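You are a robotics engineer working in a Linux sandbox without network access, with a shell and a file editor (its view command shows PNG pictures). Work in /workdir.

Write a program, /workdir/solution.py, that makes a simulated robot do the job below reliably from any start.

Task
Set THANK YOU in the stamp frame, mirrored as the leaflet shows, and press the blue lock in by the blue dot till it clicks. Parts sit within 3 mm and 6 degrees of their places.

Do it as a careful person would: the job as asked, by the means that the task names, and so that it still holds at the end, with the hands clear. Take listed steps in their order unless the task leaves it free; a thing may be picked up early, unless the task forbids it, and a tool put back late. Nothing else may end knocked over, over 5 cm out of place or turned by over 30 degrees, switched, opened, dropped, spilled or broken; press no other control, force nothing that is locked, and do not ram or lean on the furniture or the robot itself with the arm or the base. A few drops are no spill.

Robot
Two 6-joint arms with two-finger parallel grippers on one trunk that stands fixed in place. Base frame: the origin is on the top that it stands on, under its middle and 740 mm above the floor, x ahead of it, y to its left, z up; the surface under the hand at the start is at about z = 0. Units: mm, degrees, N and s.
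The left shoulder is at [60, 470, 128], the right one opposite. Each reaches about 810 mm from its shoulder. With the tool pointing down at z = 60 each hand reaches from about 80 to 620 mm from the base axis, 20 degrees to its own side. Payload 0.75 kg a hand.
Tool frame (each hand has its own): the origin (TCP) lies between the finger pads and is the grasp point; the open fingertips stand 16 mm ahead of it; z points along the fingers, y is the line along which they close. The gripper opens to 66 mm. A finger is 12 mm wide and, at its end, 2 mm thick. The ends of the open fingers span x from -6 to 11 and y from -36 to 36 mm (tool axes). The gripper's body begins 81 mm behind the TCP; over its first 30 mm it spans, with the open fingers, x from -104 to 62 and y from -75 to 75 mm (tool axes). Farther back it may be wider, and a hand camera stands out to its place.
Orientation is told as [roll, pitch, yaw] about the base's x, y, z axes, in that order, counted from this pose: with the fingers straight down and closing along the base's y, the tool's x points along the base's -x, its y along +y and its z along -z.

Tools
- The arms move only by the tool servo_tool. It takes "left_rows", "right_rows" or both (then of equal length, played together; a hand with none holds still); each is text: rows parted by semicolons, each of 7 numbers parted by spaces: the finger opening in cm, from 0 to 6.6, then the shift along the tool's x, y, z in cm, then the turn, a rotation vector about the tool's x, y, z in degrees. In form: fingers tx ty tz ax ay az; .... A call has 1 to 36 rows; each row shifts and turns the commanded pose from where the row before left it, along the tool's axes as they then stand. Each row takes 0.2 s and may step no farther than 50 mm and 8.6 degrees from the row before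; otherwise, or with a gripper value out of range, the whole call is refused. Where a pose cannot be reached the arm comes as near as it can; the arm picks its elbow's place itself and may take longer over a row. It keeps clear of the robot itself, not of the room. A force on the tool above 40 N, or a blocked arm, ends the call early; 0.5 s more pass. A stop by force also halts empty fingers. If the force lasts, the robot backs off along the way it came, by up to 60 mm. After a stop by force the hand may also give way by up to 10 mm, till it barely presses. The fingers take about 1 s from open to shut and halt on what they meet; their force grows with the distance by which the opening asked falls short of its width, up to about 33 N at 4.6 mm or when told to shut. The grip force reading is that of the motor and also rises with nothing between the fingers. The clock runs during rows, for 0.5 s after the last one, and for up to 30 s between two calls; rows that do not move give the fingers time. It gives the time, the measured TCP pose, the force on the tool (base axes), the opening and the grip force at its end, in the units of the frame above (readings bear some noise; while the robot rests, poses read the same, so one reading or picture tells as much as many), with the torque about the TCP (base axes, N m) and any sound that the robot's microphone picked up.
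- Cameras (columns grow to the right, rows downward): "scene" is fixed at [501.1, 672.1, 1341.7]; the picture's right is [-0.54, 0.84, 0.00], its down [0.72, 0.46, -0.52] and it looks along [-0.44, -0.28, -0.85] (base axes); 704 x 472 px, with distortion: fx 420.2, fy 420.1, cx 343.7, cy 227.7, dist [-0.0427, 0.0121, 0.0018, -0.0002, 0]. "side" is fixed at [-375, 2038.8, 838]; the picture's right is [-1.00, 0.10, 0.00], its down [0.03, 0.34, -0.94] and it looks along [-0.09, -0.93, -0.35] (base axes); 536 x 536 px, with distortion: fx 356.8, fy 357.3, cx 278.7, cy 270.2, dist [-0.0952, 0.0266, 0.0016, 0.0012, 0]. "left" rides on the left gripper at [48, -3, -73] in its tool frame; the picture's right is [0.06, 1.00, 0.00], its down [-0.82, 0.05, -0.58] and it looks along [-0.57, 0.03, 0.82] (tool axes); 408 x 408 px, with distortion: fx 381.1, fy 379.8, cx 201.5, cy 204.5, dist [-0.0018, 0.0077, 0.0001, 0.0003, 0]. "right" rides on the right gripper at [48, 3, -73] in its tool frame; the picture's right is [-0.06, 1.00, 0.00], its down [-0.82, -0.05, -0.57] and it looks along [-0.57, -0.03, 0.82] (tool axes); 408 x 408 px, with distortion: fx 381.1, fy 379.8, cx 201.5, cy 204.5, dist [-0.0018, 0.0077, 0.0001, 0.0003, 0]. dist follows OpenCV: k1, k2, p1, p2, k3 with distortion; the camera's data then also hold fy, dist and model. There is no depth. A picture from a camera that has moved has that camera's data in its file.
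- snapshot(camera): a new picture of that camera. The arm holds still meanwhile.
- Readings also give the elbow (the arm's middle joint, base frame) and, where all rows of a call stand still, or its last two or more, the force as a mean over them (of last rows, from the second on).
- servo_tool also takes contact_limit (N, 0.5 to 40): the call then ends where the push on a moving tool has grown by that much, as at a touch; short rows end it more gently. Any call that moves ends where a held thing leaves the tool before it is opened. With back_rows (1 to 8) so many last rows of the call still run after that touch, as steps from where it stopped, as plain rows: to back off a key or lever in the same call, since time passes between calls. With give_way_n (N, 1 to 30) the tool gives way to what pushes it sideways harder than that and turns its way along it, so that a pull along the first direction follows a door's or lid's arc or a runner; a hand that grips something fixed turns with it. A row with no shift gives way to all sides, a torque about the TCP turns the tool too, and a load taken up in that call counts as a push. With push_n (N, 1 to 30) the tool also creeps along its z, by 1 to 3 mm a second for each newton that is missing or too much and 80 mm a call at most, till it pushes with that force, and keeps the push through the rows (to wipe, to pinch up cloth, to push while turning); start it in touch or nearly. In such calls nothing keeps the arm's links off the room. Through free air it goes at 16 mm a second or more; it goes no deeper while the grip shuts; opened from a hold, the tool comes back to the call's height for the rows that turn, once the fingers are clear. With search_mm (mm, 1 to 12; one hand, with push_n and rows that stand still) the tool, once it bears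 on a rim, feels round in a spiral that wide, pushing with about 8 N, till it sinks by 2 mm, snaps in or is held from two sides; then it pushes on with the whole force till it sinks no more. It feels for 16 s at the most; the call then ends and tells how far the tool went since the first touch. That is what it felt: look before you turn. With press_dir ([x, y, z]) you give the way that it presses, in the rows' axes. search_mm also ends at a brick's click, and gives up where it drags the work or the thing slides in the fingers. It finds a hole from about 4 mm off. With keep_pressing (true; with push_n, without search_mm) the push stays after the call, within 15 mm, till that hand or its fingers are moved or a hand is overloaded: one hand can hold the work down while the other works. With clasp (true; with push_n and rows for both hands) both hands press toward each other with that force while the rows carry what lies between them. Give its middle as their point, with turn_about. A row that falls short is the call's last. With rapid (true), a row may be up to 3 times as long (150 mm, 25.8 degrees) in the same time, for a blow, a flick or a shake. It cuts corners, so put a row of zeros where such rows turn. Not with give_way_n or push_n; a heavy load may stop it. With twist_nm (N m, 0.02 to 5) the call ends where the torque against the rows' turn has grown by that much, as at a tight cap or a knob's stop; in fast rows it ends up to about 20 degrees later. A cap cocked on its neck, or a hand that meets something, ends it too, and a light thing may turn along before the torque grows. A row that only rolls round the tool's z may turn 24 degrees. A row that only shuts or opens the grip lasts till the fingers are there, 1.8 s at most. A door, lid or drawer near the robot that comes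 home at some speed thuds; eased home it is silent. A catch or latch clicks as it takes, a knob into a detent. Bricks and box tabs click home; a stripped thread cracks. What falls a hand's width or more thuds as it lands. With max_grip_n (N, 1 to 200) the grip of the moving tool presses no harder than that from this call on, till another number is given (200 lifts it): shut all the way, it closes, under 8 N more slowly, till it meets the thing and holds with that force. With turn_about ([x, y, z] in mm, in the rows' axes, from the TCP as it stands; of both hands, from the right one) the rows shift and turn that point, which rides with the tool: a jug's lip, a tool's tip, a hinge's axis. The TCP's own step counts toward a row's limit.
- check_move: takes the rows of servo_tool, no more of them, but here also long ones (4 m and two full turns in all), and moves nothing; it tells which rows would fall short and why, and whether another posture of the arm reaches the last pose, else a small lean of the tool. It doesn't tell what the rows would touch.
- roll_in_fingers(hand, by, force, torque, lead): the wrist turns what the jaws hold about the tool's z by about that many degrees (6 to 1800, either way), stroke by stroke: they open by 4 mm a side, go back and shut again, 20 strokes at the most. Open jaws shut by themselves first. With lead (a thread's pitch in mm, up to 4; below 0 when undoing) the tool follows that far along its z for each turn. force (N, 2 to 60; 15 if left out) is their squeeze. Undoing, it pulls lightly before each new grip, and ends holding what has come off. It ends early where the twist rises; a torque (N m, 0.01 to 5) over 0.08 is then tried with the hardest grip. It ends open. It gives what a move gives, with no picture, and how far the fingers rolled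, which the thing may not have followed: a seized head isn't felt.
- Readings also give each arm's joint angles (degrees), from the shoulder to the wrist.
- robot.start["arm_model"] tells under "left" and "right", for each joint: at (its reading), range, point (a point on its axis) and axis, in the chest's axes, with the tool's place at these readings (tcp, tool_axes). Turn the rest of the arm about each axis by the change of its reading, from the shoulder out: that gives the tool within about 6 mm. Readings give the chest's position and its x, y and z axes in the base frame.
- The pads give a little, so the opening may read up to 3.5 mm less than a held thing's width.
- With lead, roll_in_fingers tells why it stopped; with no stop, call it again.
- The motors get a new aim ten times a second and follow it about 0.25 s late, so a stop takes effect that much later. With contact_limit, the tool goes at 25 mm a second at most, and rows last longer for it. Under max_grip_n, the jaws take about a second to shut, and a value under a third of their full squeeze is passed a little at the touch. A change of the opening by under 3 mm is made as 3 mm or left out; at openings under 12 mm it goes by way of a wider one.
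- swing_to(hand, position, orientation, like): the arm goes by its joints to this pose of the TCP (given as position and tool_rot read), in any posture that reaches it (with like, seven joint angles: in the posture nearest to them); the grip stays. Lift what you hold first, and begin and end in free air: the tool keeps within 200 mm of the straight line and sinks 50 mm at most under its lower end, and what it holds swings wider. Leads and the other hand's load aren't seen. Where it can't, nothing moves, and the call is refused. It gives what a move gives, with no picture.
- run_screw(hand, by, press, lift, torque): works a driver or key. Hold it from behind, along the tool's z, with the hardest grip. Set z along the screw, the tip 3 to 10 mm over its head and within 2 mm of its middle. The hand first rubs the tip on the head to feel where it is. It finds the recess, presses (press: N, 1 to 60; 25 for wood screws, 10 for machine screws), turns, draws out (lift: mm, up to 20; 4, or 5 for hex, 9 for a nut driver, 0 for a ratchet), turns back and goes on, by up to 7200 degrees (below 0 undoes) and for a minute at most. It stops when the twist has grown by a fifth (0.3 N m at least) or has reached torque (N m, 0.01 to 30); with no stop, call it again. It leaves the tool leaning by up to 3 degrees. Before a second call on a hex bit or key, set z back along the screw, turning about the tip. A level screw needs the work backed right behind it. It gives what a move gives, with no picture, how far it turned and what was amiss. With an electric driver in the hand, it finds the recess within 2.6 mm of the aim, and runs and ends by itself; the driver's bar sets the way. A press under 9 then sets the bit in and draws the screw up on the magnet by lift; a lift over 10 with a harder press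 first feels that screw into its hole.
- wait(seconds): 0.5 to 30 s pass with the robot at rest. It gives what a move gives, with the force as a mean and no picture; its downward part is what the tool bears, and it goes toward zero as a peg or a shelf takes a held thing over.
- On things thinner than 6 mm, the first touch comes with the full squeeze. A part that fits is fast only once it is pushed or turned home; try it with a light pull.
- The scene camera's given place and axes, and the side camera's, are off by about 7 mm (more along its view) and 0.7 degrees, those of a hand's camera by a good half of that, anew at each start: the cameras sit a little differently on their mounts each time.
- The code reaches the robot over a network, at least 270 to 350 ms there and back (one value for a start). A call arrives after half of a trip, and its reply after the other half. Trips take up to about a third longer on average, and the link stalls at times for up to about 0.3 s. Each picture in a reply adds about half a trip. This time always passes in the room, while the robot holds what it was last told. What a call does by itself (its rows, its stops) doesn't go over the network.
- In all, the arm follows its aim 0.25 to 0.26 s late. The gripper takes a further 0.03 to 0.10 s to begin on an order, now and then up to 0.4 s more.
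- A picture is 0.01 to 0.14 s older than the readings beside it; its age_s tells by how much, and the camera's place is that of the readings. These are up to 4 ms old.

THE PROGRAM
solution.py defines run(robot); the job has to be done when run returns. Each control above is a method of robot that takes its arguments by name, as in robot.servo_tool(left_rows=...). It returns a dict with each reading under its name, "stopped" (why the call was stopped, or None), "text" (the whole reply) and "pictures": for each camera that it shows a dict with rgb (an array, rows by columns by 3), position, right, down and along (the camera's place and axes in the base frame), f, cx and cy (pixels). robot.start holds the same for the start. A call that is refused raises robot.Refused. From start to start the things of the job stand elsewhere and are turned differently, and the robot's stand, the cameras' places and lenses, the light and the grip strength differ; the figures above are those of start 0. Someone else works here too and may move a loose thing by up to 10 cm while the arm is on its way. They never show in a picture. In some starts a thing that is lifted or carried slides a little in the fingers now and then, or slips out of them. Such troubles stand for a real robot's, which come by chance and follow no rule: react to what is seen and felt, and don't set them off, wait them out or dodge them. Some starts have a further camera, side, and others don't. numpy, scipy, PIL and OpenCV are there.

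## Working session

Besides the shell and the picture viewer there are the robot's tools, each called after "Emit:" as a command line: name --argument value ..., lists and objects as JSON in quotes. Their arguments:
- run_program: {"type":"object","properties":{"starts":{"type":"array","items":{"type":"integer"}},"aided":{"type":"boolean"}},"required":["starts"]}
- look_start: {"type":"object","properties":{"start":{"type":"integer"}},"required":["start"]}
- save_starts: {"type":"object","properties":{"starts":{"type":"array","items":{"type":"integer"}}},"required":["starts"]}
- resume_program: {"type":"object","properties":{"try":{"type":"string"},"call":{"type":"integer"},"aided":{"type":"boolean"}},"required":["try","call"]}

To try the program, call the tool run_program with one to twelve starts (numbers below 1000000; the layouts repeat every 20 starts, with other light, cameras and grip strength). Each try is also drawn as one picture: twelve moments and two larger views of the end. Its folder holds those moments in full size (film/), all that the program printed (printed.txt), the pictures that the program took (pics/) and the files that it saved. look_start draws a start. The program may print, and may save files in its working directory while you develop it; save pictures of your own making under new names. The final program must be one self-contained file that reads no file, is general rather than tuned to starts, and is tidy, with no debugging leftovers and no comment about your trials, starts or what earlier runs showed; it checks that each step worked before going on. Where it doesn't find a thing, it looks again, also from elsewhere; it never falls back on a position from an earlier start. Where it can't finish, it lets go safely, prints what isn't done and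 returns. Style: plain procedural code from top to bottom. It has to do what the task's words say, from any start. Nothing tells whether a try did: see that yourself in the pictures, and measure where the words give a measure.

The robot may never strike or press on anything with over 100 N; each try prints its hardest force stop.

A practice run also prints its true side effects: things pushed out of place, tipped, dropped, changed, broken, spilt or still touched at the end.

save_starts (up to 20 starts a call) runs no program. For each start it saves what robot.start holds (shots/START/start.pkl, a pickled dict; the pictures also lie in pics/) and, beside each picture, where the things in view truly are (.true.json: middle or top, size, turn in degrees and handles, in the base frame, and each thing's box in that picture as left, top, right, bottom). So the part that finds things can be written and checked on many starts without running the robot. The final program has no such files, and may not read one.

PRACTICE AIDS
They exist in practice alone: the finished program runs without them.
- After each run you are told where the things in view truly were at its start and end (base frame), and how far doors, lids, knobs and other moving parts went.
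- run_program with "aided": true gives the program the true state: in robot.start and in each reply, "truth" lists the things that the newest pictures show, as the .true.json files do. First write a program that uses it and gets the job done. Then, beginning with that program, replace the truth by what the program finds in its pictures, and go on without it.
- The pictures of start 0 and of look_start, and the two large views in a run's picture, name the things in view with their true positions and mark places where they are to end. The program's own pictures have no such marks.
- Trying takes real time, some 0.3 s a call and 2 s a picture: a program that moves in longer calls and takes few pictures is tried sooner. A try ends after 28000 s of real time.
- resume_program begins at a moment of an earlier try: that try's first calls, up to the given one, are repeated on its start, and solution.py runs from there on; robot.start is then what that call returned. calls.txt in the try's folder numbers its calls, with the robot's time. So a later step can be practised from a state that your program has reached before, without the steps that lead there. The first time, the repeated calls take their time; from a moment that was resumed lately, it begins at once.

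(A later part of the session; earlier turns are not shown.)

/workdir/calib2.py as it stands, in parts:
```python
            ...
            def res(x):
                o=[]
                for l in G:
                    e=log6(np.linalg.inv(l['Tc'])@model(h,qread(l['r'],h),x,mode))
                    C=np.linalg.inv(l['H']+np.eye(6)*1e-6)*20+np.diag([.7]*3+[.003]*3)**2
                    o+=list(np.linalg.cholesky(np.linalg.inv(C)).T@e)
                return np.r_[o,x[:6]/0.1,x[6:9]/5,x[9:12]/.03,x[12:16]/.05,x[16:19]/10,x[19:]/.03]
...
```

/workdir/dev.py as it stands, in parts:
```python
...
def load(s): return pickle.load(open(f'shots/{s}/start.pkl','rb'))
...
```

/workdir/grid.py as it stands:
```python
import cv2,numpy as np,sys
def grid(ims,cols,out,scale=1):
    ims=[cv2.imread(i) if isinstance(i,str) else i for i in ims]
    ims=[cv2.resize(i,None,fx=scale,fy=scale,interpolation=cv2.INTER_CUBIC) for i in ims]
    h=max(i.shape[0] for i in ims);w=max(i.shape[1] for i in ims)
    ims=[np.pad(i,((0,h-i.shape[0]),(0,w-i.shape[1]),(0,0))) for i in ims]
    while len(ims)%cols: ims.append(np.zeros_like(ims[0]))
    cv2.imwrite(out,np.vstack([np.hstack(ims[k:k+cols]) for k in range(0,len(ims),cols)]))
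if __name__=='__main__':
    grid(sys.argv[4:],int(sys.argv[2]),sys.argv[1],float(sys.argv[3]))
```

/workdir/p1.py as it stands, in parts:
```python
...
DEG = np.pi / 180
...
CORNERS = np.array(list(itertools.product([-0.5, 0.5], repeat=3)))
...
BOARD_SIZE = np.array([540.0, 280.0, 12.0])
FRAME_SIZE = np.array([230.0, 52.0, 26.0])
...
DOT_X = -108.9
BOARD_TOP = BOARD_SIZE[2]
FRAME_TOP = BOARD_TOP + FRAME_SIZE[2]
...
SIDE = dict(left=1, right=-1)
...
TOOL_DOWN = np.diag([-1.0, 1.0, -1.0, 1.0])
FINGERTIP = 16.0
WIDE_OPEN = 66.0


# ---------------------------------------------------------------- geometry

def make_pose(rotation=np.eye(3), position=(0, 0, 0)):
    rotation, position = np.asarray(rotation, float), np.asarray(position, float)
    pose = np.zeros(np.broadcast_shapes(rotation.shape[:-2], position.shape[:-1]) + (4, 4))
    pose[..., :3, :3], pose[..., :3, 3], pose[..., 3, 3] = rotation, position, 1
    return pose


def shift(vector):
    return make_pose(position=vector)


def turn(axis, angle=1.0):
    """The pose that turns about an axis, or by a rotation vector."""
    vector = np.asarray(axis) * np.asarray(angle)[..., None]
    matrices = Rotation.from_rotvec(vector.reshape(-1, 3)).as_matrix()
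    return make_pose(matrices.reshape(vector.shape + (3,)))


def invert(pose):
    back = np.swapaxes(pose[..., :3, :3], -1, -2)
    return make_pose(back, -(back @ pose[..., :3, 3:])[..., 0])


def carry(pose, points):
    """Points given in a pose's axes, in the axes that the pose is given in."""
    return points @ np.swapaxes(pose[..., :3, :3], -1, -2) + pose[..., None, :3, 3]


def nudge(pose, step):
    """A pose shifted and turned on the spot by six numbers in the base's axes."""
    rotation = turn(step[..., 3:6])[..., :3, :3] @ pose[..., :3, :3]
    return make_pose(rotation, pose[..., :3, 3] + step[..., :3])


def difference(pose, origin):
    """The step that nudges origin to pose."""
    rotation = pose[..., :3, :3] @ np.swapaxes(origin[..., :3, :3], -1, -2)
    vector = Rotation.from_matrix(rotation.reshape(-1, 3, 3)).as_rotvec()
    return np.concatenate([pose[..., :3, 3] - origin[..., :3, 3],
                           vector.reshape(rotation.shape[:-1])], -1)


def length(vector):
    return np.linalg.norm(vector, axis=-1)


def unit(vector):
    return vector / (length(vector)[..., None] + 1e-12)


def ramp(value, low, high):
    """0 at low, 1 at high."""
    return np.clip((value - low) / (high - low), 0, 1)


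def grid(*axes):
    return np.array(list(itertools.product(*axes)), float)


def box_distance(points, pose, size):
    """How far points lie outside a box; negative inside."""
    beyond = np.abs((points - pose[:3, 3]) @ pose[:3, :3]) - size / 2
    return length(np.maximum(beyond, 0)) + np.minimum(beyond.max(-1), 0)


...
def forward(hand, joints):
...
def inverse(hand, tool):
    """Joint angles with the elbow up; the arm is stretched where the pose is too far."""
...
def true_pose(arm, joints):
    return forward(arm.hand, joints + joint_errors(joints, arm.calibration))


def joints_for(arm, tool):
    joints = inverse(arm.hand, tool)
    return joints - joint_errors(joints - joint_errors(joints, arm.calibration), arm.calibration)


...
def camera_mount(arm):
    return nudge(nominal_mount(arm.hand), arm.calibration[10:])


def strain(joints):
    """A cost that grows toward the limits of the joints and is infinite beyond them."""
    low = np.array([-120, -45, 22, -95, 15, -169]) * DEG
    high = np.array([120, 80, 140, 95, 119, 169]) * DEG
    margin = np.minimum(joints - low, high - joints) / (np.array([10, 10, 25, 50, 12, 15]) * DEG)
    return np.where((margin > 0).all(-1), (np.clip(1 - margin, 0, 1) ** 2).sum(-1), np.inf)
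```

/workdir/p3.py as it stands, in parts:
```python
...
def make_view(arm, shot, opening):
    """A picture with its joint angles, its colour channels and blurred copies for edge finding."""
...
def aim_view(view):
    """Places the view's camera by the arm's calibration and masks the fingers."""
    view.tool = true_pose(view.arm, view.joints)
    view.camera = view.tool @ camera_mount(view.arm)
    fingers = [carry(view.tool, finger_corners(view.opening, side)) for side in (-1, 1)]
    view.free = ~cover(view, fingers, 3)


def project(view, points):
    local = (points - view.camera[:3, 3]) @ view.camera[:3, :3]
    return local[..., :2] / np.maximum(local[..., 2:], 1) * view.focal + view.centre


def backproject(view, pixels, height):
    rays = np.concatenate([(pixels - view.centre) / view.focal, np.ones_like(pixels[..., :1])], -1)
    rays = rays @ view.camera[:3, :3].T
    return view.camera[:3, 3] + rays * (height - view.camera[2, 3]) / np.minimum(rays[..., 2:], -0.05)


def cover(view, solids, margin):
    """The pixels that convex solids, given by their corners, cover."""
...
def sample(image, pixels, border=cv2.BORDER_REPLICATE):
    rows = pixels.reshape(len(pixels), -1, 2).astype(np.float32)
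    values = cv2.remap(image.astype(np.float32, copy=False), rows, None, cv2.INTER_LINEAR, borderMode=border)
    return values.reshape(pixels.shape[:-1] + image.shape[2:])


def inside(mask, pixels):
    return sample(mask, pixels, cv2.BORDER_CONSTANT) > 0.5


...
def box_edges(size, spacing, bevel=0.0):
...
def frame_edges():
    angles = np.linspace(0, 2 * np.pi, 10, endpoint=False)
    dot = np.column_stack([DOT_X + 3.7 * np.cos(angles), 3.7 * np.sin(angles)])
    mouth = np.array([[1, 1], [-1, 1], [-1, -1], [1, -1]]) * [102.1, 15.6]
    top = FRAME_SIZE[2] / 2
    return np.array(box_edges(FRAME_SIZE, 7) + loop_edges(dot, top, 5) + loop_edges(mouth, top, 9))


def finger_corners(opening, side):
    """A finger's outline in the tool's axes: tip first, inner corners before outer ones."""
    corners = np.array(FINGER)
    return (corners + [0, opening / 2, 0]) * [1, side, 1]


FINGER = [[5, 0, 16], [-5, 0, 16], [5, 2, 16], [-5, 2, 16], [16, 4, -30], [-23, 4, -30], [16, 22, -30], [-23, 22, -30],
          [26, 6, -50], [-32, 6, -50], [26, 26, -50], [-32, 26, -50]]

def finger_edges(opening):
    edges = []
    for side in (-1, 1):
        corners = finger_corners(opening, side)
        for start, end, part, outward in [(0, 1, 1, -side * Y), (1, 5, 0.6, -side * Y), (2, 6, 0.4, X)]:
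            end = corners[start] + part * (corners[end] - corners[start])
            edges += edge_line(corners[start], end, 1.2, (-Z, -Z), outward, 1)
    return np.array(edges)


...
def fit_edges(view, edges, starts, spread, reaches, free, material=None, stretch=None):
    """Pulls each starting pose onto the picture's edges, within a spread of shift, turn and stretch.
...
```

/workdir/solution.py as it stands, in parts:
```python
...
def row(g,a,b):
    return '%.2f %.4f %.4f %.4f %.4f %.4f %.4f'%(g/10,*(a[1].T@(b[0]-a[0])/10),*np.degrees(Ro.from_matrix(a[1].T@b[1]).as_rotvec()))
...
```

```bash
cd /workdir
python - <<'E'
s=open('p3.py').read()
i=s.index('def finger_corners');j=s.index('def finger_edges')
s=s[:i]+'''def finger_corners(opening, side):
    """The corners of a finger's cross-sections in the tool's axes, from the tip back."""
    corners = [[x, y + opening / 2, z] for z, xs, ys in FINGER_SECTIONS for y in ys for x in xs]
    return np.array(corners) * [1, side, 1]


'''+s[j:]
s=s.replace("[(0, 1, 1, -side * Y), (1, 5, 0.6, -side * Y), (2, 6, 0.4, X)]","[(0, 1, 1, -side * Y), (0, 4, 0.6, -side * Y), (3, 7, 0.4, X)]")
s=s.replace('''    view.free = ~cover(view, fingers, 3)
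''','''    view.free = ~cover(view, fingers, 3)


def read_colours(view):
    """Maps of the materials, from the tints as they differ from the board's grey."""
    light, warmth, green = np.moveaxis(view.tints - view.arm.grey, -1, 0)
    plain = view.free & (warmth < 0.15) & (warmth > -0.5)
    view.light = light - np.median(light[plain if plain.sum() > 2000 else view.free])
    view.warm = ramp(warmth, 0.1, 0.28) * ramp(green, 0.36, 0.26)
    view.wood = view.warm * ramp(green, 0.01, 0.05)
    view.blue = ramp(warmth, -0.5, -0.8)
    view.grey = ramp(warmth, -0.24, -0.12) * ramp(warmth, 0.35, 0.2)
''')
open('p3.py','w').write(s)
s=open('p1.py').read()
s=s.replace('''FINGERTIP = 16.0
WIDE_OPEN = 66.0
''','''WIDE_OPEN = 66.0
FINGERTIP = np.array([3.3, 0.0, 16.0])
# Cross-sections of a finger: the tool's z, its span in x, and its span in y beyond half the opening.
FINGER_SECTIONS = [(16, (-1.6, 8.3), (0, 2.1)), (-30, (-17.5, 18), (4.2, 20.4)), (-60, (-30, 27), (6, 27))]
# The gripper's rail, motor, camera and wrist, as opposite corners in the tool's axes.
HAND_BOXES = [((-32, -78, -104), (26, 78, -76)), ((-104, -24, -135), (-30, 24, -84)),
              ((36, -16, -100), (64, 16, -64)), ((-36, -32, -230), (36, 32, -104))]
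# Reading minus command of a joint that has just been turning forward, and backward.
FRICTION_LAG = np.array([[-0.2, -0.6, -0.8, -0.3, -0.35, -0.35], [0.2, 1.7, 0.55, 0.35, 0.45, 0.35]]) * DEG
PARKED = np.array([0, -15, 105, 0, 90, 0]) * DEG
''')
open('p1.py','w').write(s)
E
cat > p2.py <<'E'


# ---------------------------------------------------------------- clearance

def box_surface(low, high, spacing):
    low, high = np.array(low, float), np.array(high, float)
    points = grid(*[np.linspace(a, b, int((b - a) / spacing) + 2) for a, b in zip(low, high)])
    return points[((points == low) | (points == high)).any(1)]


def finger_points(opening):
    points = []
    for side in (-1, 1):
        tip, middle, root = finger_corners(opening, side).reshape(3, 4, 3)
        rings = [tip + (middle - tip) * part for part in (0, 0.13, 0.27, 0.45, 0.7, 1)] + [(middle + root) / 2, root]
        points += rings + [(ring[:2].mean(0), ring[2:].mean(0)) for ring in rings[2:]]
    return np.vstack(points)


def body_points():
    points = np.vstack([box_surface(low, high, 26) for low, high in HAND_BOXES[:3]])
    return np.vstack([points[points[:, 2] > -120], box_surface(*HAND_BOXES[3], 70)])


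def obstacles(world, skip=None):
    """The boxes that a hand keeps clear of, as poses and sizes."""
    boxes = [(shift([300, 0, world.floor - 100]), np.array([3000, 3000, 200])),
             (shift([-20, 0, 500]), np.array([140, 140, 1000])), world.leaflet]
    if world.frame is not None:
        boxes += [(world.board, BOARD_SIZE), (world.frame, FRAME_SIZE)]
        boxes += [(world.frame @ shift([0, 0, -9]), np.array(size)) for size in ([252, 30, 8], [30, 74, 8])]
    return boxes + [(thing.pose, thing.size) for thing in world.things if thing is not skip]


def clearance(tools, points, boxes):
    """The least distance, up to 30 mm, from points that ride on each tool pose to the boxes."""
    middle = (points.min(0) + points.max(0)) / 2
    radius = length(points - middle).max()
    middles = carry(tools, middle[None])[:, 0]
    gaps = np.full(len(tools), 30.0)
    for pose, size in boxes:
        near = box_distance(middles, pose, size) < radius + 30
        if near.any():
            local = carry((invert(pose) @ tools[near]).astype(np.float32), points.astype(np.float32))
            beyond = np.abs(local) - (size / 2).astype(np.float32)
            gaps[near] = np.minimum(gaps[near], beyond.max(-1).min(-1))
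    return gaps


def hand_points(arm):
    """The gripper with whatever it holds."""
    points = [finger_points(arm.width), body_points()]
    if arm.held is not None:
        points.append(carry(arm.grip, CORNERS * arm.held.size))
    return np.vstack(points)


# ---------------------------------------------------------------- moving

def note_reply(world, reply):
    world.reply = reply
    for arm in world.arms:
        rotation = Rotation.from_euler('xyz', reply[arm.hand + '_tool_rot'], degrees=True).as_matrix()
        arm.reading = make_pose(rotation, reply[arm.hand + '_position']) @ TOOL_DOWN
        arm.joints = inverse(arm.hand, arm.reading)
        arm.width = float(np.clip(reply[arm.hand + '_gripper_width'], 0, WIDE_OPEN))


def whereabouts(arm):
    """The tool's true pose. The skew is how its last picture's pose differed from its reading."""
    return true_pose(arm, inverse(arm.hand, nudge(arm.reading, arm.skew)))


def play(world, arm, commands, **options):
    """Runs through commanded joint angles, a row each. False if the robot ended the move early."""
    poses = forward(arm.hand, np.vstack([arm.command, commands]))
    steps = difference(invert(poses[:-1]) @ poses[1:], np.eye(4)) / [10, 10, 10, DEG, DEG, DEG]
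    rows = [' '.join(f'{value:.4f}' for value in [arm.opening / 10, *step]) for step in steps]
    for first in range(0, len(rows), 36):
        note_reply(world, world.robot.servo_tool(**{arm.hand + '_rows': ';'.join(rows[first:first + 36])}, **options))
        if world.reply['stopped'] or 'out of reach' in world.reply['text']:
            arm.command, arm.in_step = arm.joints, False
            return False
    arm.command = commands[-1]
    return True


def set_fingers(world, arm, opening):
    arm.opening = opening
    play(world, arm, arm.command[None])


def swing(world, arm, joints):
    """Goes to joint angles by an absolute command, so that the rows which follow start from a known pose."""
    tool = forward(arm.hand, joints)
    angles = Rotation.from_matrix((tool @ TOOL_DOWN)[:3, :3]).as_euler('xyz', degrees=True)
    try:
        note_reply(world, world.robot.swing_to(hand=arm.hand, position=tool[:3, 3].tolist(), orientation=angles.tolist(),
                                               like=list(world.reply[arm.hand + '_joint angles'])))
    except world.robot.Refused:
        return
    arm.in_step = not world.reply['stopped']
    arm.command = joints if arm.in_step else arm.joints


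def route(world, arm, goal):
    """Rows through joint space to the goal, arched as high as it takes to stay clear of everything."""
    parts = np.linspace(0, 1, 61)[:, None]
    boxes, points, best = obstacles(world, arm.held), hand_points(arm), None
    for lift, elbow in [(0, 0), (-5, 0), (-12, 6), (-22, 16), (-35, 35)]:
        arch = np.sqrt(np.abs(np.sin(np.pi * parts))) * np.array([0, lift, elbow, 0, 0, 0]) * DEG
        path = arm.command + parts * (goal - arm.command) + arch
        gaps = clearance(true_pose(arm, path + FRICTION_LAG.mean(0)), points, boxes)
        if best is None or gaps.min() > best[0]:
            best = gaps.min(), path
        if gaps.min() >= min(gaps[0], gaps[-1], 24) - 2:
            break
    poses = forward(arm.hand, best[1])
    steps = difference(poses[1:], poses[:-1])
    effort = np.r_[0, np.cumsum(np.maximum(length(steps[:, :3]) / 44, length(steps[:, 3:]) / (8 * DEG)) + 1e-6)]
    pace = np.r_[0.5, np.ones(int(effort[-1])), 0.5, 0.15]
    marks = np.cumsum(pace) / pace.sum() * effort[-1]
    return np.column_stack([np.interp(marks, effort, angles) for angles in best[1].T])


def move_joints(world, arm, joints):
    """A move through free air, which begins by parking the other arm."""
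    other = world.arms[arm is world.arms[0]]
    if np.abs(joints - PARKED).max() > 1e-6 and np.abs(other.joints - PARKED).max() > 8 * DEG:
        move_joints(world, other, PARKED)
    arm.skew = np.zeros(6)
    for _ in range(3):
        if not arm.in_step:
            swing(world, arm, arm.joints - [0, 3 * DEG, 0, 0, 0, 0])
        lag = arm.lag.mean(0) + 0.35 * (arm.lag[0] - arm.lag[1]) * np.clip((joints - arm.joints) / DEG, -1, 1)
        if play(world, arm, route(world, arm, joints - lag)):
            return


def travel(world, arm, tool):
    move_joints(world, arm, joints_for(arm, tool))


def glide(world, arm, tool, pace=8.0, touching=False):
    """A straight move at a pace in mm a row. Each joint is led by the lag that its friction causes,
    and that lag is learnt anew unless the move may end against something."""
    here = whereabouts(arm)
    way = difference(tool, here)
    count = int(max(length(way[:3]) / pace, length(way[3:]) / (4 * DEG))) + 1
    parts = np.cumsum(np.r_[np.ones(count), 0.3]) / (count + 0.3)
    goals = forward(arm.hand, joints_for(arm, nudge(here, way * parts[:, None])))
    goals = inverse(arm.hand, nudge(goals, -arm.skew))
    sense = goals[-1] - arm.joints
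    side, share = (sense < 0).astype(int), ramp(np.abs(sense), 0.02 * DEG, 0.1 * DEG)
    lag = share * arm.lag[side, range(6)] + (1 - share) * (arm.joints - arm.command)
    commands = goals - lag
    catch_up = np.abs(commands[0] - arm.command).max() / (2.5 * DEG)
    lead_in = np.linspace(arm.command, commands[0], int(catch_up) + 2)[1:-1]
    arrived = play(world, arm, np.vstack([lead_in, commands]))
    if arrived and not touching:
        found = np.clip(arm.joints - arm.command, *(FRICTION_LAG[side, range(6)] + [[-1.2 * DEG], [1.2 * DEG]]))
        arm.lag[side, range(6)] += 0.7 * share * (found - arm.lag[side, range(6)])
    return arrived


def look(world, arm):
    shot = world.robot.snapshot(camera=arm.hand)['pictures'][arm.hand]
    view = make_view(arm, shot, arm.width)
    arm.skew = difference(forward(arm.hand, view.joints), arm.reading)
    return view
E
cat > p4.py <<'E'


# ---------------------------------------------------------------- viewpoints

def viewpoint(world, arms, target, distance, direction=Z, roll=None, leeway=20 * DEG):
    """The arm and tool pose that best see a point from a distance and from about a direction."""
    angles = grid([0, 12, 24, 36, 48, 60], np.arange(0, 360, 30))[11:] * DEG
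    tilts = turn(Z, angles[:, 1]) @ turn(Y, angles[:, 0]) @ turn(Z, -angles[:, 1])
    off = np.arccos(np.clip(tilts[:, :3, 2] @ unit(np.asarray(direction, float)), -1, 1))
    tilts, off = tilts[off < 2.5 * leeway], off[off < 2.5 * leeway]
    spins = turn(Z, np.arange(0, 360, 20) * DEG)
    cameras = (shift(target) @ tilts[:, None] @ spins @ shift(Z * distance) @ turn(X, np.pi)).reshape(-1, 4, 4)
    points = np.vstack([finger_points(WIDE_OPEN), body_points()])
    options = []
    for arm in arms:
        tools = cameras @ invert(camera_mount(arm))
        joints = joints_for(arm, tools)
        cost = strain(joints) + np.repeat((off / leeway) ** 2, len(spins))
        cost += 0.3 * np.abs(joints - arm.joints).max(1) if roll is None else 3 * np.abs(joints[:, 5] - roll)
        cost += 1.0 * (np.abs(arm.joints - PARKED).max() < 8 * DEG)
        order = np.argsort(cost)[:min(150, np.isfinite(cost).sum())]
        order = order[clearance(tools[order], points, obstacles(world)) > 22]
        options += [(cost[k], arm, tools[k]) for k in order[:1]]
    return min(options, key=lambda option: option[0])[1:] if options else None


def look_at(world, arms, target, distance, **wishes):
    """Takes a picture of a point, from farther off if need be. None if no camera can get there."""
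    for farther in (1, 1.2, 1.45):
        found = viewpoint(world, arms, target, distance * farther, **wishes)
        if found:
            found[0].opening = WIDE_OPEN
            travel(world, *found)
            view = look(world, found[0])
            read_colours(view)
            return view
    return None


# ---------------------------------------------------------------- calibration

def landmark_poses(values):
    """The frame and the board, from their x, y and heading."""
    heights = BOARD_TOP + FRAME_SIZE[2] / 2, BOARD_TOP / 2
    return [shift([x, y, z]) @ turn(Z, heading) for (x, y, heading), z in zip(values[32:].reshape(2, 3), heights)]


def predict_sightings(world, values, sightings):
    """Where landmarks would have been measured, were the calibration's values the true ones."""
    places, predicted = landmark_poses(values), np.zeros((len(sightings), 4, 4))
    for index, arm in enumerate(world.arms):
        mine = [k for k, sighting in enumerate(sightings) if sighting.hand == arm.hand]
        if mine:
            trial = SimpleNamespace(hand=arm.hand, calibration=values[16 * index:16 * index + 16])
            tools = true_pose(trial, np.array([sightings[k].joints for k in mine]))
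            landmarks = np.array([[*places, tool][sightings[k].landmark] for k, tool in zip(mine, tools)])
            cameras = np.array([sightings[k].camera for k in mine])
            predicted[mine] = cameras @ invert(tools @ camera_mount(trial)) @ landmarks
    return predicted


def solve_calibration(world):
    """Fits both arms' joint errors and camera mounts, and the places of frame and board, to all sightings."""
    arm_spread = np.r_[np.array([1.3, 1.3, 1.3, 3, 3, 3, 1, 0.8, 0.7, 0.5]) * DEG, 3, 3, 4.5, [0.3 * DEG] * 3]
    measured = np.array([sighting.pose for sighting in world.sightings])
    roots = np.array([sighting.root for sighting in world.sightings])

    def misses(values):
        errors = (roots @ difference(predict_sightings(world, values, world.sightings), measured)[..., None])[..., 0]
        errors /= (1 + (errors ** 2).sum(1, keepdims=True) / 16) ** 0.25
        frame, board = landmark_poses(values)
        seat = difference(invert(board) @ frame, shift([0, world.frame_seat, 0]))[[0, 1, 5]] / [5, 5, 2 * DEG]
        return np.r_[errors.ravel(), values[:32] / np.tile(arm_spread, 2), seat]

    scale = np.r_[arm_spread, arm_spread, [10, 10, 2 * DEG] * 2]
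    solution = least_squares(misses, world.values, x_scale=scale, max_nfev=15, ftol=1e-4)
    world.values = solution.x
    world.covariance = np.linalg.inv(solution.jac.T @ solution.jac + np.diag(0.01 / scale ** 2))
    world.frame, world.board = landmark_poses(world.values)
    for index, arm in enumerate(world.arms):
        arm.calibration = world.values[16 * index:16 * index + 16]


def add_sighting(world, view, landmark, fit, best):
    """Keeps a measured pose of the frame (0), the board (1) or the fingers (2), with its certainty."""
    information = fit.information[best][:6, :6]
    play_in_arm = np.diag(np.r_[[0.5] * 3, [0.1 * DEG] * 3] ** 2) * (0.2 if landmark == 2 else 1)
    values, vectors = np.linalg.eigh(np.linalg.solve(np.eye(6) + information @ play_in_arm, information))
    world.sightings.append(SimpleNamespace(hand=view.arm.hand, joints=view.joints, camera=view.camera, landmark=landmark,
                                           pose=fit.poses[best], root=np.sqrt(np.maximum(values, 0))[:, None] * vectors.T))


def sight_fingers(world, view):
    starts = view.tool @ shift(grid([-5, 0, 5], [-5, 0, 5], [-8, -3, 3, 8]))
    spread = np.r_[6, 6, 6, [0.4 * DEG] * 3, 0]
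    fit = fit_edges(view, finger_edges(view.opening), starts, spread, [10, 7, 5, 3, 2, 1, 1], np.ones(view.shape))
    if fit.score.max() > 0.75:
        add_sighting(world, view, 2, fit, fit.score.argmax())


def sight_landmark(world, view, landmark):
    """Finds the frame or the board about where the calibration so far expects it, and improves that."""
    sighting = SimpleNamespace(hand=view.arm.hand, joints=view.joints, camera=view.camera, landmark=landmark)
    draws = world.random.multivariate_normal(world.values, 2 * world.covariance, 80, method='cholesky')
    starts = np.vstack([predict_sightings(world, values, [sighting]) for values in [world.values, *draws]])
    spread = np.r_[difference(starts, starts[0]).std(0) + np.r_[[2] * 3, [0.5 * DEG] * 3], 0]
    edges, material = (frame_edges(), view.warm) if landmark == 0 else (np.array(box_edges(BOARD_SIZE, 12)), view.grey)
    fit = fit_edges(view, edges, starts, spread, [10, 7, 5, 3, 2, 1.3, 1, 1], view.free, material)
    best = (fit.score * np.sqrt(fit.seen)).argmax()
    if fit.score[best] < (0.4, 0.3)[landmark] or fit.seen[best] < 150:
        return False
    add_sighting(world, view, landmark, fit, best)
    solve_calibration(world)
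    aim_view(view)
    return True


def learn_grey(world, view):
    board = cover(view, [carry(world.board, CORNERS * BOARD_SIZE * [0.95, 0.9, 1])], 0) & view.free & (view.warm < 0.5)
    if board.sum() > 20000:
        view.arm.greys.append(np.median(view.tints[board], 0))
        view.arm.grey = np.median(view.arm.greys, 0)
        read_colours(view)


def detect_frame(view):
    """The fit of a long brown box with a blue dot at one end, and the best pose's index, or None."""
    brown = (view.warm > 0.5) & (view.light < -0.15) & (view.wood < 0.5) & view.free
    spots = grid(*[np.arange(6, side, 12) for side in view.shape[::-1]])
    spots = backproject(view, spots[inside(brown, spots)], FRAME_TOP) - Z * FRAME_SIZE[2] / 2
    if not len(spots):
        return None
    poses = (shift(spots)[:, None] @ turn(Z, np.arange(0, 180, 6) * DEG)).reshape(-1, 4, 4)[:30000]
    within = sample(brown, project(view, carry(poses, grid(np.linspace(-105, 105, 11), [-16, 16], [13])))).mean(1)
    around = sample(brown, project(view, carry(poses, np.vstack([grid(np.linspace(-100, 100, 5), [-45, 45], [0]),
                                                                 grid([-132, 132], [-15, 15], [0])])))).mean(1)
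    starts = poses[np.argsort(around - within)[:60]]
    starts = np.vstack([starts, starts @ turn(Z, np.pi)])
    spread = np.r_[20, 20, 15, 4 * DEG, 4 * DEG, 10 * DEG, 0]
    fit = fit_edges(view, frame_edges(), starts, spread, [10, 7, 5, 3, 2, 1.3, 1, 1], view.free, view.warm)
    dots = sample(view.blue, project(view, carry(fit.poses, np.array([[DOT_X, 0, FRAME_SIZE[2] / 2]]))))[:, 0]
    merit = fit.score * (dots > 0.2) * (fit.seen > 350)
    return (fit, merit.argmax()) if merit.max() > 0.4 else None


def find_frame(world):
    """Searches the table from high up for the frame, and starts the calibration from it."""
    for x, y in grid([300, 400, 200], [0, 120, -120, 240, -240]):
        view = look_at(world, world.arms[:1] if y >= 0 else world.arms[1:], [x, y, 0], 340)
        if view is None:
            continue
        view.arm.grey = np.median(view.tints[view.free], 0)
        read_colours(view)
        found = detect_frame(view)
        if found:
            frame = found[0].poses[found[1]]
            heading = np.arctan2(frame[1, 0], frame[0, 0])
            world.frame_seat = -75 * np.sign(frame[0, 1])
            board = frame @ shift([0, -world.frame_seat, 0])
            world.values = np.r_[np.zeros(32), frame[:2, 3], heading, board[:2, 3], heading]
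            world.sightings = []
            add_sighting(world, view, 0, *found)
            solve_calibration(world)
            return True
    return False


def calibrate(world):
    """Each camera looks at the frame with the wrist turned many ways. False if it was mostly not seen."""
    for arm in world.arms:
        seen, side = 0, SIDE[arm.hand]
        for roll, along, lean in [(0, 0, (0, 0)), (-70, 40, (-1, 0)), (-140, 0, (0, 1)), (-30, 60, (1, 1)),
                                  (40, -20, (-1, 1)), (90, 60, (0, -1)), (150, 10, (-1, 1))]:
            target = world.frame[:3, 3] + Y * along * side
            direction = [0.55 * lean[0], 0.55 * lean[1] * side, 1]
            view = look_at(world, [arm], target, 220 if seen > 1 else 290, direction=direction, roll=roll * side * DEG)
            if view is None:
                continue
            learn_grey(world, view)
            sight_fingers(world, view)
            if sight_landmark(world, view, 0):
                seen += 1
                if seen > 1:
                    sight_landmark(world, view, 1)
        if seen < 4:
            return False
    return True
E
cat > p9.py <<'E'


def make_world(robot):
    arms = [SimpleNamespace(hand=hand, calibration=np.zeros(16), lag=FRICTION_LAG.copy(), skew=np.zeros(6),
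                            opening=WIDE_OPEN, in_step=False, held=None, grip=None, grey=np.zeros(3), greys=[])
            for hand in SIDE]
    world = SimpleNamespace(robot=robot, arms=arms, things=[], frame=None, board=None, floor=90.0,
                            leaflet=(shift([1060, 0, 0]), np.array([1000, 2000, 1000])), random=np.random.default_rng(0))
    note_reply(world, robot.start)
    for arm in arms:
        arm.command = arm.joints
    return world


def run(robot):
    world = make_world(robot)
    swing(world, world.arms[1], PARKED)
    print('frame', find_frame(world))
    print('cal', calibrate(world))
    world.floor = 0.0
    world.leaflet = (world.board @ shift([0, 165, -6]) @ turn(X, -33 * DEG) @ shift([0, 50, 140]), np.array([700, 100, 320]))
    for arm in world.arms[::-1]:
        side = SIDE[arm.hand]
        for x, y in [(250, 40), (420, 40), (450, 150), (400, 270), (250, 270), (230, 150)]:
            view = look_at(world, [arm], [x, 25 + y * side, 20], 290)
            if view:
                learn_grey(world, view)
                sight_landmark(world, view, 0); sight_landmark(world, view, 1)
    for arm in world.arms:
        print(arm.hand, np.degrees(arm.calibration[:10]).round(1), arm.calibration[10:13].round(1), np.degrees(arm.calibration[13:]).round(2))
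    print(world.values[32:].round(3))
E
cat > devtail.py <<'E'


# ======== development logging only
import pickle as _pk, time as _time, traceback as _tb, os as _os
np.set_printoptions(linewidth=220, suppress=True, precision=2)
_LOG = []
_DBG = []
def dbg(*a):
    _DBG.append('[%d] ' % len(_LOG) + ' '.join(str(x) for x in a))
class _Rec:
    def __init__(s, robot):
        s._r = robot; s.start = robot.start; s.Refused = robot.Refused
    def __getattr__(s, name):
        def call(**kw):
            try:
                r = getattr(s._r, name)(**kw)
            except s.Refused as e:
                _LOG.append((name, kw, 'REFUSED ' + str(e))); dbg('REFUSED', name, e); raise
            _LOG.append((name, kw, {k: v for k, v in r.items() if k != 'pictures'}))
            if name == 'snapshot':
                _LOG[-1][2]['pictures'] = {c: {**p, 'rgb': cv2.imencode('.png', p['rgb'])[1]} for c, p in r['pictures'].items()}
            else:
                extra = [l for l in r['text'].split('\n') if l and not l.startswith(('left_', 'right_', 'chest', 'time_s', 'left joints allow', 'right joints allow'))]
                if extra or r['stopped']: dbg(name, 'STOPPED' if r['stopped'] else '', r['stopped'] or '', extra)
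            return r
        return call
_run = run
def _wrap(name, after):
    f = globals()[name]
    def g(*a, **k):
        r = f(*a, **k); after(r, *a, **k); return r
    globals()[name] = g
def _save(robot):
    _pk.dump(({k: v for k, v in robot.start.items() if k != 'pictures'}, _LOG), open('calls.pkl', 'wb'))
    open('dbg.txt', 'w').write('\n'.join(_DBG) + '\n')
def run(robot):
    t = _time.process_time()
    try:
        _run(_Rec(robot))
    except Exception:
        print(_tb.format_exc()[-1500:])
    finally:
        print('calls', len(_LOG), 'pics', sum(l[0] == 'snapshot' for l in _LOG), 'cpu %.0f' % (_time.process_time() - t))
        _save(robot)
E
cat > devhooks.py <<'E'
_wrap('add_sighting', lambda r, w, v, lm, fit, b: dbg('sight', v.arm.hand, lm, 'score %.2f seen %.0f' % (fit.score[b], fit.seen[b]), difference(fit.poses[b], [w.frame, w.board, v.tool][lm] if w.frame is not None else fit.poses[b]) / [1, 1, 1, DEG, DEG, DEG]))
_wrap('sight_landmark', lambda r, w, v, lm: r or dbg('not seen', lm))
_wrap('move_joints', lambda r, w, a, j: dbg('travel', a.hand, np.degrees(j).round(0), 'err', np.degrees(a.joints - j), 'tcp', a.reading[:3, 3].round(0), 'F', w.reply[a.hand + '_contact_force']))
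_wrap('swing', lambda r, w, a, j: dbg('swing', a.hand, 'err', np.degrees(a.joints - j)))
E
cat > build.sh <<'E'
#!/bin/sh
# build.sh [final]
if [ "$1" = final ]; then cat p[1-9].py > solution.py; else cat p[1-9].py devtail.py devhooks.py > solution.py; fi
python -m py_compile solution.py
E
chmod +x build.sh; ./build.sh
```

```text
(no output)
```

Emit:
run_program --starts '[1]' --aided true

```text
start 1: the program ran to its end; ended at 128 s after 58 calls; force stops 0; side effects: none; picture: runs/009_start1/film.png
truly, at the start (base frame, mm): letter u block middle [383.0, 224.0, 29.0], turned -175.0 degrees; letter o block middle [446.0, -190.0, 29.0], turned 15.0 degrees; letter y block middle [492.0, -1.0, 29.0], turned 155.0 degrees; spacer block middle [362.0, 29.0, 26.0], turned 95.0 degrees; letter k block middle [203.0, -79.0, 17.0], turned -8.0 degrees; letter n block middle [285.0, 293.0, 29.0], turned 28.0 degrees; letter a block middle [418.0, 134.0, 29.0], turned 23.0 degrees; letter h block middle [446.0, 187.0, 29.0], turned -34.0 degrees; letter t block middle [494.0, 100.0, 29.0], turned 12.0 degrees; type lock middle [456.0, 46.0, 20.0], turned 22.0 degrees; letter l block middle [360.0, -120.0, 29.0], turned -82.0 degrees; letter w block middle [435.0, -85.0, 29.0], turned -86.0 degrees; stamp frame middle [280.0, 30.0, 25.0], turned -90.0 degrees; type board middle [355.0, 30.0, 10.0], turned -90.0 degrees; letter e block middle [360.0, 180.0, 29.0], turned -82.0 degrees; leaflet middle [625.0, 30.0, 133.0], turned -90.0 degrees
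truly, at the end (base frame, mm): letter u block middle [383.0, 224.0, 29.0], turned -175.0 degrees; letter o block middle [446.0, -190.0, 29.0], turned 15.0 degrees; letter y block middle [492.0, -1.0, 29.0], turned 155.0 degrees; spacer block middle [362.0, 29.0, 26.0], turned 95.0 degrees; letter k block middle [203.0, -79.0, 17.0], turned -8.0 degrees; letter n block middle [285.0, 293.0, 29.0], turned 28.0 degrees; letter a block middle [418.0, 134.0, 29.0], turned 23.0 degrees; letter h block middle [446.0, 187.0, 29.0], turned -34.0 degrees; letter t block middle [494.0, 100.0, 29.0], turned 12.0 degrees; type lock middle [456.0, 46.0, 20.0], turned 22.0 degrees; letter e block middle [360.0, 180.0, 29.0], turned -82.0 degrees; yellow tea towel middle [363.0, -392.0, 8.0], its own corners [[211.0, -347.0, 1.0], [213.0, -478.0, 1.0], [258.0, -437.0, 6.0], [424.0, -284.0, 1.0]], 35% lying open; stamp frame middle [280.0, 30.0, 25.0], turned -90.0 degrees; type board middle [355.0, 30.0, 10.0], turned -90.0 degrees; letter l block middle [360.0, -120.0, 29.0], turned -82.0 degrees; letter w block middle [435.0, -85.0, 29.0], turned -86.0 degrees
frame True
cal True
left [ 0.2 -0.6  0.8 -0.1  0.3  1.2  0.   0.4 -0.2  0. ] [ 0.2 -2.1  3.4] [-0.2   0.    0.25]
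right [ 0.3 -0.4 -0.2 -0.8  0.8 -1.6 -0.1  0.7 -0.2  0.1] [ 2.3 -2.3 -1.5] [-0.05  0.31 -0.1 ]
[277.23  30.21  -1.57 352.47  30.14  -1.57]
calls 58 pics 27 cpu 20
```

```bash
cd /workdir; cat > view.py <<'E'
import pickle,glob,sys,cv2,numpy as np
from grid import grid
def calls(run): return pickle.load(open(sorted(glob.glob('runs/'+run+'*'))[-1]+'/calls.pkl','rb'))
def pics(run):
    return [(i+1,cv2.imdecode(list(r['pictures'].values())[0]['rgb'],1)) for i,(n,k,r) in enumerate(calls(run)[1]) if n=='snapshot']
if __name__=='__main__':
    # view.py run first_call last_call cols scale
    a,b=int(sys.argv[2]),int(sys.argv[3]);o=[]
    for i,im in pics(sys.argv[1]):
        if a<=i<=b:
            im=im[:,:,::-1].copy();cv2.putText(im,str(i),(4,24),0,.9,(0,255,0),2);o.append(im)
    grid(o,int(sys.argv[4]),'v/a.png',float(sys.argv[5]))
E
python view.py 009 0 100 7 .55; cut -c1-200 runs/009_start1/dbg.txt | head -70
```

```text
[1] swing right err [ 0.36  1.62 -0.28  0.01  0.26  0.36]
[2] swing left err [ 0.02  2.13 -0.05 -0.01 -0.01  0.02]
[3] travel left [ -51.   30.   50.  -34.   93. -102.] err [-0.    0.44  0.65  0.22 -0.63  0.21] tcp [300.  -4. 244.] F [4.5, -4.0, 6.4]
[4] sight left 0 score 0.74 seen 1046 [0. 0. 0. 0. 0. 0.]
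[5] travel left [-53.  22.  65. -15. 108.   3.] err [ 0.01  1.04  0.64  0.08 -0.16  0.01] tcp [273. 113. 200.] F [11.5, -15.2, 2.1]
[6] sight left 2 score 0.95 seen 244 [ 2.98  0.61  2.33 -0.03  0.17  0.28]
[6] sight left 0 score 0.73 seen 1103 [ 7.72 -1.11 -0.54 -0.02  0.16 -0.05]
[7] travel left [-66.  11.  80. -12.  87. -73.] err [-0.    0.99  0.4   0.16  0.06  0.08] tcp [192.  68. 202.] F [10.0, -18.7, 5.2]
[8] sight left 2 score 0.91 seen 244 [ 0.01  0.04  0.02 -0.09 -0.05 -0.  ]
[8] sight left 0 score 0.75 seen 943 [ 0.71  0.74 -1.13 -0.4   0.55  0.05]
[8] sight left 1 score 0.61 seen 723 [-0.08 13.04  0.47 -0.03  0.24  0.11]
[9] travel left [ -54.    3.  111.  -36.   30. -139.] err [ 0.06  0.78  0.65 -0.41 -0.11  0.26] tcp [290.  52. 148.] F [8.9, -11.8, -1.2]
[10] sight left 2 score 0.94 seen 244 [-0.    0.01  0.08  0.02 -0.01  0.04]
[10] sight left 0 score 0.73 seen 1434 [-0.22 -2.55  0.41  0.13 -0.09 -0.1 ]
[10] sight left 1 score 0.75 seen 409 [ 0.14 -0.38  0.1  -0.17  0.26 -0.09]
[11] travel left [-34.  26.  85. -45.  99. -31.] err [ 0.    0.18  0.76  0.22 -0.31  0.09] tcp [303. 138. 141.] F [-14.9, 9.5, -0.3]
[12] sight left 2 score 0.93 seen 244 [ 0.01  0.    0.01 -0.01 -0.02  0.02]
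[12] sight left 0 score 0.80 seen 852 [ 0.39 -0.25 -0.75  0.41  0.09  0.01]
[12] sight left 1 score 0.59 seen 399 [-0.3   9.63 -0.59  0.03 -0.27 -0.06]
[13] travel left [-80.  21.  83.  35.  80.  38.] err [-0.07 -1.31  0.22 -0.03 -0.33 -0.06] tcp [250.  51. 157.] F [0.2, 4.7, 2.2]
[14] sight left 2 score 0.93 seen 244 [-0.01 -0.01  0.03  0.    0.    0.01]
[14] sight left 0 score 0.72 seen 1236 [ 0.96 -0.28 -1.32 -0.16  1.04  0.03]
[14] sight left 1 score 0.65 seen 352 [ 0.56  1.09  0.83 -0.24 -0.19  0.01]
[15] travel left [-79.  40.  56.  41. 103. 103.] err [-0.04  0.37  0.52 -0.33 -0.24 -0.14] tcp [277.  29. 139.] F [-5.6, 24.6, -2.9]
[16] sight left 2 score 0.91 seen 243 [-0.03  0.04  0.03 -0.03 -0.02 -0.  ]
[16] sight left 0 score 0.69 seen 890 [ 0.19  0.78  0.18  0.08  0.2  -0.14]
[16] sight left 1 score 0.60 seen 399 [ 0.36 -0.12  1.07 -0.08  0.33 -0.24]
[17] travel left [-80.   2. 117.  56.  30. 136.] err [-0.11  0.71  0.57  0.38 -0.03 -0.41] tcp [218.  34. 139.] F [3.8, -16.5, -2.2]
[18] sight left 2 score 0.90 seen 244 [-0.01  0.02  0.04 -0.    0.02  0.01]
[18] sight left 0 score 0.82 seen 1598 [ 0.64  0.85 -0.36 -0.18  0.03  0.01]
[18] sight left 1 score 0.60 seen 431 [-0.05  1.92  0.54  0.13 -0.18  0.15]
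[19] travel left [  0. -15. 105.   0.  90.   0.] err [-0.04 -0.02  0.57 -0.   -0.15 -0.24] tcp [339. 470. 230.] F [2.8, -1.1, -6.5]
[20] travel right [ 69.  30.  51.  -4. 110.  -4.] err [-0.19  0.6   0.24  0.01  0.12 -0.33] tcp [235. -46. 203.] F [-9.1, -25.5, -11.1]
[21] sight right 2 score 0.93 seen 233 [-1.22  2.87 -1.85  0.14  0.03 -0.03]
[21] sight right 0 score 0.62 seen 1110 [ 3.87  8.06 -6.67  1.63  1.22 -1.03]
[22] travel right [78. 27. 61. -1. 97. 67.] err [-0.12  1.3   0.29  0.32  0.03 -0.18] tcp [163.  -7. 168.] F [6.1, 25.4, 5.2]
[23] sight right 2 score 0.93 seen 233 [ 0.04 -0.01  0.02  0.06 -0.07  0.05]
[23] sight right 0 score 0.71 seen 1068 [-0.26 -2.63  0.54 -0.96 -1.77 -0.27]
[23] sight right 1 score 0.46 seen 832 [ 2.41 -4.13  2.15 -0.18  0.61 -0.1 ]
[24] travel right [ 58.  13. 100.  31.  30. 148.] err [ 0.02  1.04  0.33 -0.22  0.26  0.29] tcp [298.   4. 136.] F [9.2, 14.0, -2.1]
[25] sight right 2 score 0.93 seen 233 [ 0.04  0.02  0.03  0.03  0.01 -0.02]
[25] sight right 0 score 0.65 seen 1415 [-3.34  4.19  2.86  0.82 -0.46  0.1 ]
[25] sight right 1 score 0.62 seen 346 [-0.89  1.31 -0.22  0.05  0.07 -0.02]
[26] travel right [ 43.  39.  61.  42. 107.  27.] err [-0.03  0.37  0.74 -0.37 -0.43 -0.11] tcp [304. -72. 135.] F [-18.8, -16.1, -2.8]
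[27] sight right 2 score 0.92 seen 233 [-0.03  0.03  0.05  0.02 -0.04 -0.02]
[27] sight right 0 score 0.67 seen 890 [-0.73 -0.65 -0.09 -0.03 -0.79  0.03]
[27] sight right 1 score 0.61 seen 336 [-0.12  1.21  0.19  0.23 -0.12 -0.09]
[28] travel right [ 80.  32.  67. -33.  85. -40.] err [-0.01 -0.72  0.48  0.14 -0.02 -0.09] tcp [251.   2. 141.] F [1.2, 7.2, 5.4]
[29] sight right 2 score 0.93 seen 233 [-0.02 -0.06 -0.01  0.07  0.04  0.  ]
[29] sight right 0 score 0.59 seen 1338 [-0.73  1.4  -1.41  0.35  1.05 -0.  ]
[29] sight right 1 score 0.59 seen 270 [-0.76 -4.76 -1.04 -1.08 -0.55 -0.01]
[30] travel right [ 81.  35.  64. -42.  91. -91.] err [-0.07  0.62  0.27  0.2   0.09 -0.09] tcp [267.  -8. 140.] F [-1.0, -13.4, -0.1]
[31] sight right 2 score 0.91 seen 233 [ 0.01 -0.1   0.03  0.08  0.01 -0.02]
[31] sight right 0 score 0.60 seen 782 [-0.89  0.6   1.44  0.29 -0.22  0.12]
[31] sight right 1 score 0.55 seen 317 [-0.64  2.63  0.01  0.25  0.07  0.07]
[32] travel right [  80.   12.  104.  -50.   31. -142.] err [-0.05  0.95  0.43  0.18 -0.06 -0.48] tcp [227.  20. 130.] F [2.3, 17.7, -1.3]
[33] sight right 2 score 0.93 seen 233 [ 0.04  0.01  0.08 -0.04  0.04 -0.03]
[33] sight right 0 score 0.71 seen 1580 [-0.03 -0.07 -1.05 -0.18 -0.57 -0.07]
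[33] sight right 1 score 0.35 seen 417 [ 0.91 -0.32 -2.84 -0.43  0.45 -0.1 ]
[34] travel right [  77.   10.   87.  -27.   61. -126.] err [0.06 1.02 0.27 0.08 0.2  0.01] tcp [250. -15. 205.] F [-0.2, 0.1, -9.3]
[35] sight right 0 score 0.67 seen 1191 [-0.34  0.93  0.81  0.08 -0.37  0.01]
[35] sight right 1 score 0.64 seen 385 [-0.44  3.33  0.45  0.05 -0.32 -0.03]
[36] travel right [  56.   24.   65.  -16.   60. -151.] err [-0.11  0.67  0.19  0.57  0.07 -0.39] tcp [421. -13. 208.] F [-11.9, -17.3, -5.7]
[37] sight right 0 score 0.69 seen 506 [-0.25 -1.7  -0.77  0.16 -0.4  -0.2 ]
[37] sight right 1 score 0.44 seen 290 [ 1.05 -3.27 -0.27 -0.09 -0.01 -0.09]
[38] travel right [  49.   14.   81.  -24.   59. -135.] err [ 0.05  0.91  0.63  0.    0.02 -0.06] tcp [ 450. -125.  204.] F [12.9, 17.4, 4.5]
[39] sight right 0 score 0.77 seen 164 [-0.76 -1.04 -1.42 -0.22 -0.13 -0.03]
[39] sight right 1 score 0.73 seen 523 [ 0.96  0.62 -0.95  0.29 -0.34 -0.03]
[40] travel right [  47.   -4.  104.  -31.   63. -115.] err [-0.07  0.64  0.24  0.11  0.18 -0.22] tcp [ 400. -246.  210.] F [11.3, 12.3, 1.5]
[41] not seen 0
```

View /workdir/v/a.png

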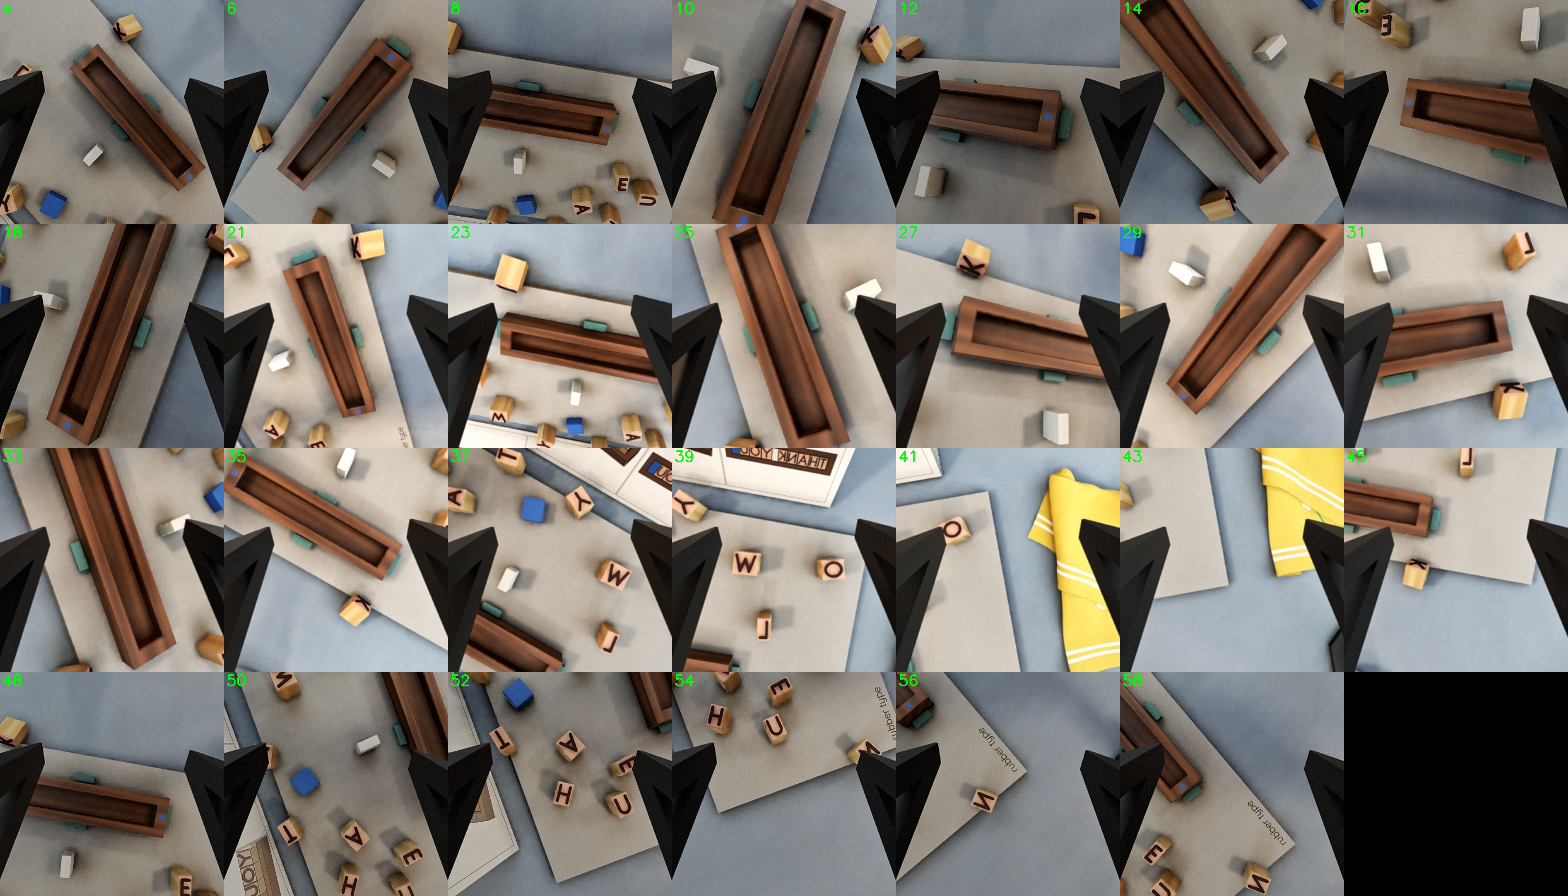

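```bash
cd /workdir
python - <<'E'
s=open('p9.py').read()
s=s.replace('''                sight_landmark(world, view, 0); sight_landmark(world, view, 1)
''','''                sight_landmark(world, view, 0); sight_landmark(world, view, 1)
    truth = {t['name']: t for n, k, r in _LOG if n == 'snapshot' for t in (r['truth']['things'] if isinstance(r['truth'], dict) else r['truth'])}
    rng = np.random.default_rng(int(robot.start['left_position'][0] * 10))
    jobs = []
    for n, t in truth.items():
        if 'block' in n or 'lock' in n:
            c = np.array(t['centre'])
            if t['tilt'] != 0 and 'letter' in n:
                a = rng.uniform(0, 6.28)
                jobs += [(c, Z), (c, [np.cos(a), np.sin(a), 1]), (c, [-np.cos(a), -np.sin(a), 1])]
            elif 'letter' not in n or rng.uniform() < 0.3:
                jobs += [(c, [*rng.normal(0, .3, 2), 1])]
    for c, d in sorted(jobs, key=lambda j: -j[0][1]):
        if look_at(world, world.arms, c, 150, direction=d) is None: print('no view', c, d)
''').replace('''    for arm in world.arms:
        print(arm.hand, np.degrees(arm.calibration[:10]).round(1), arm.calibration[10:13].round(1), np.degrees(arm.calibration[13:]).round(2))
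''','').replace("print('frame', find_frame(world))\n    print('cal', calibrate(world))","print(find_frame(world), calibrate(world))")
open('p9.py','w').write(s)
E
./build.sh; python - <<'E'
from view import *
s,L=calls('009');print(str(L[3][2]['truth'])[:500])
E
```

```text
[{'name': 'letter u block', 'centre': [383.0, 224.0, 29.0], 'size': [21.0, 28.0, 35.0], 'yaw': -175.0, 'tilt': 0, 'foot_top_z': [12.0, 47.0]}, {'name': 'letter o block', 'centre': [446.0, -190.0, 29.0], 'size': [25.0, 28.0, 35.0], 'yaw': 15.0, 'tilt': 0, 'foot_top_z': [12.0, 47.0]}, {'name': 'letter y block', 'centre': [492.0, -1.0, 29.0], 'size': [23.0, 28.0, 35.0], 'yaw': 155.0, 'tilt': 0, 'foot_top_z': [12.0, 47.0]}, {'name': 'spacer block', 'centre': [362.0, 29.0, 26.0], 'size': [12.0, 28.0,
```

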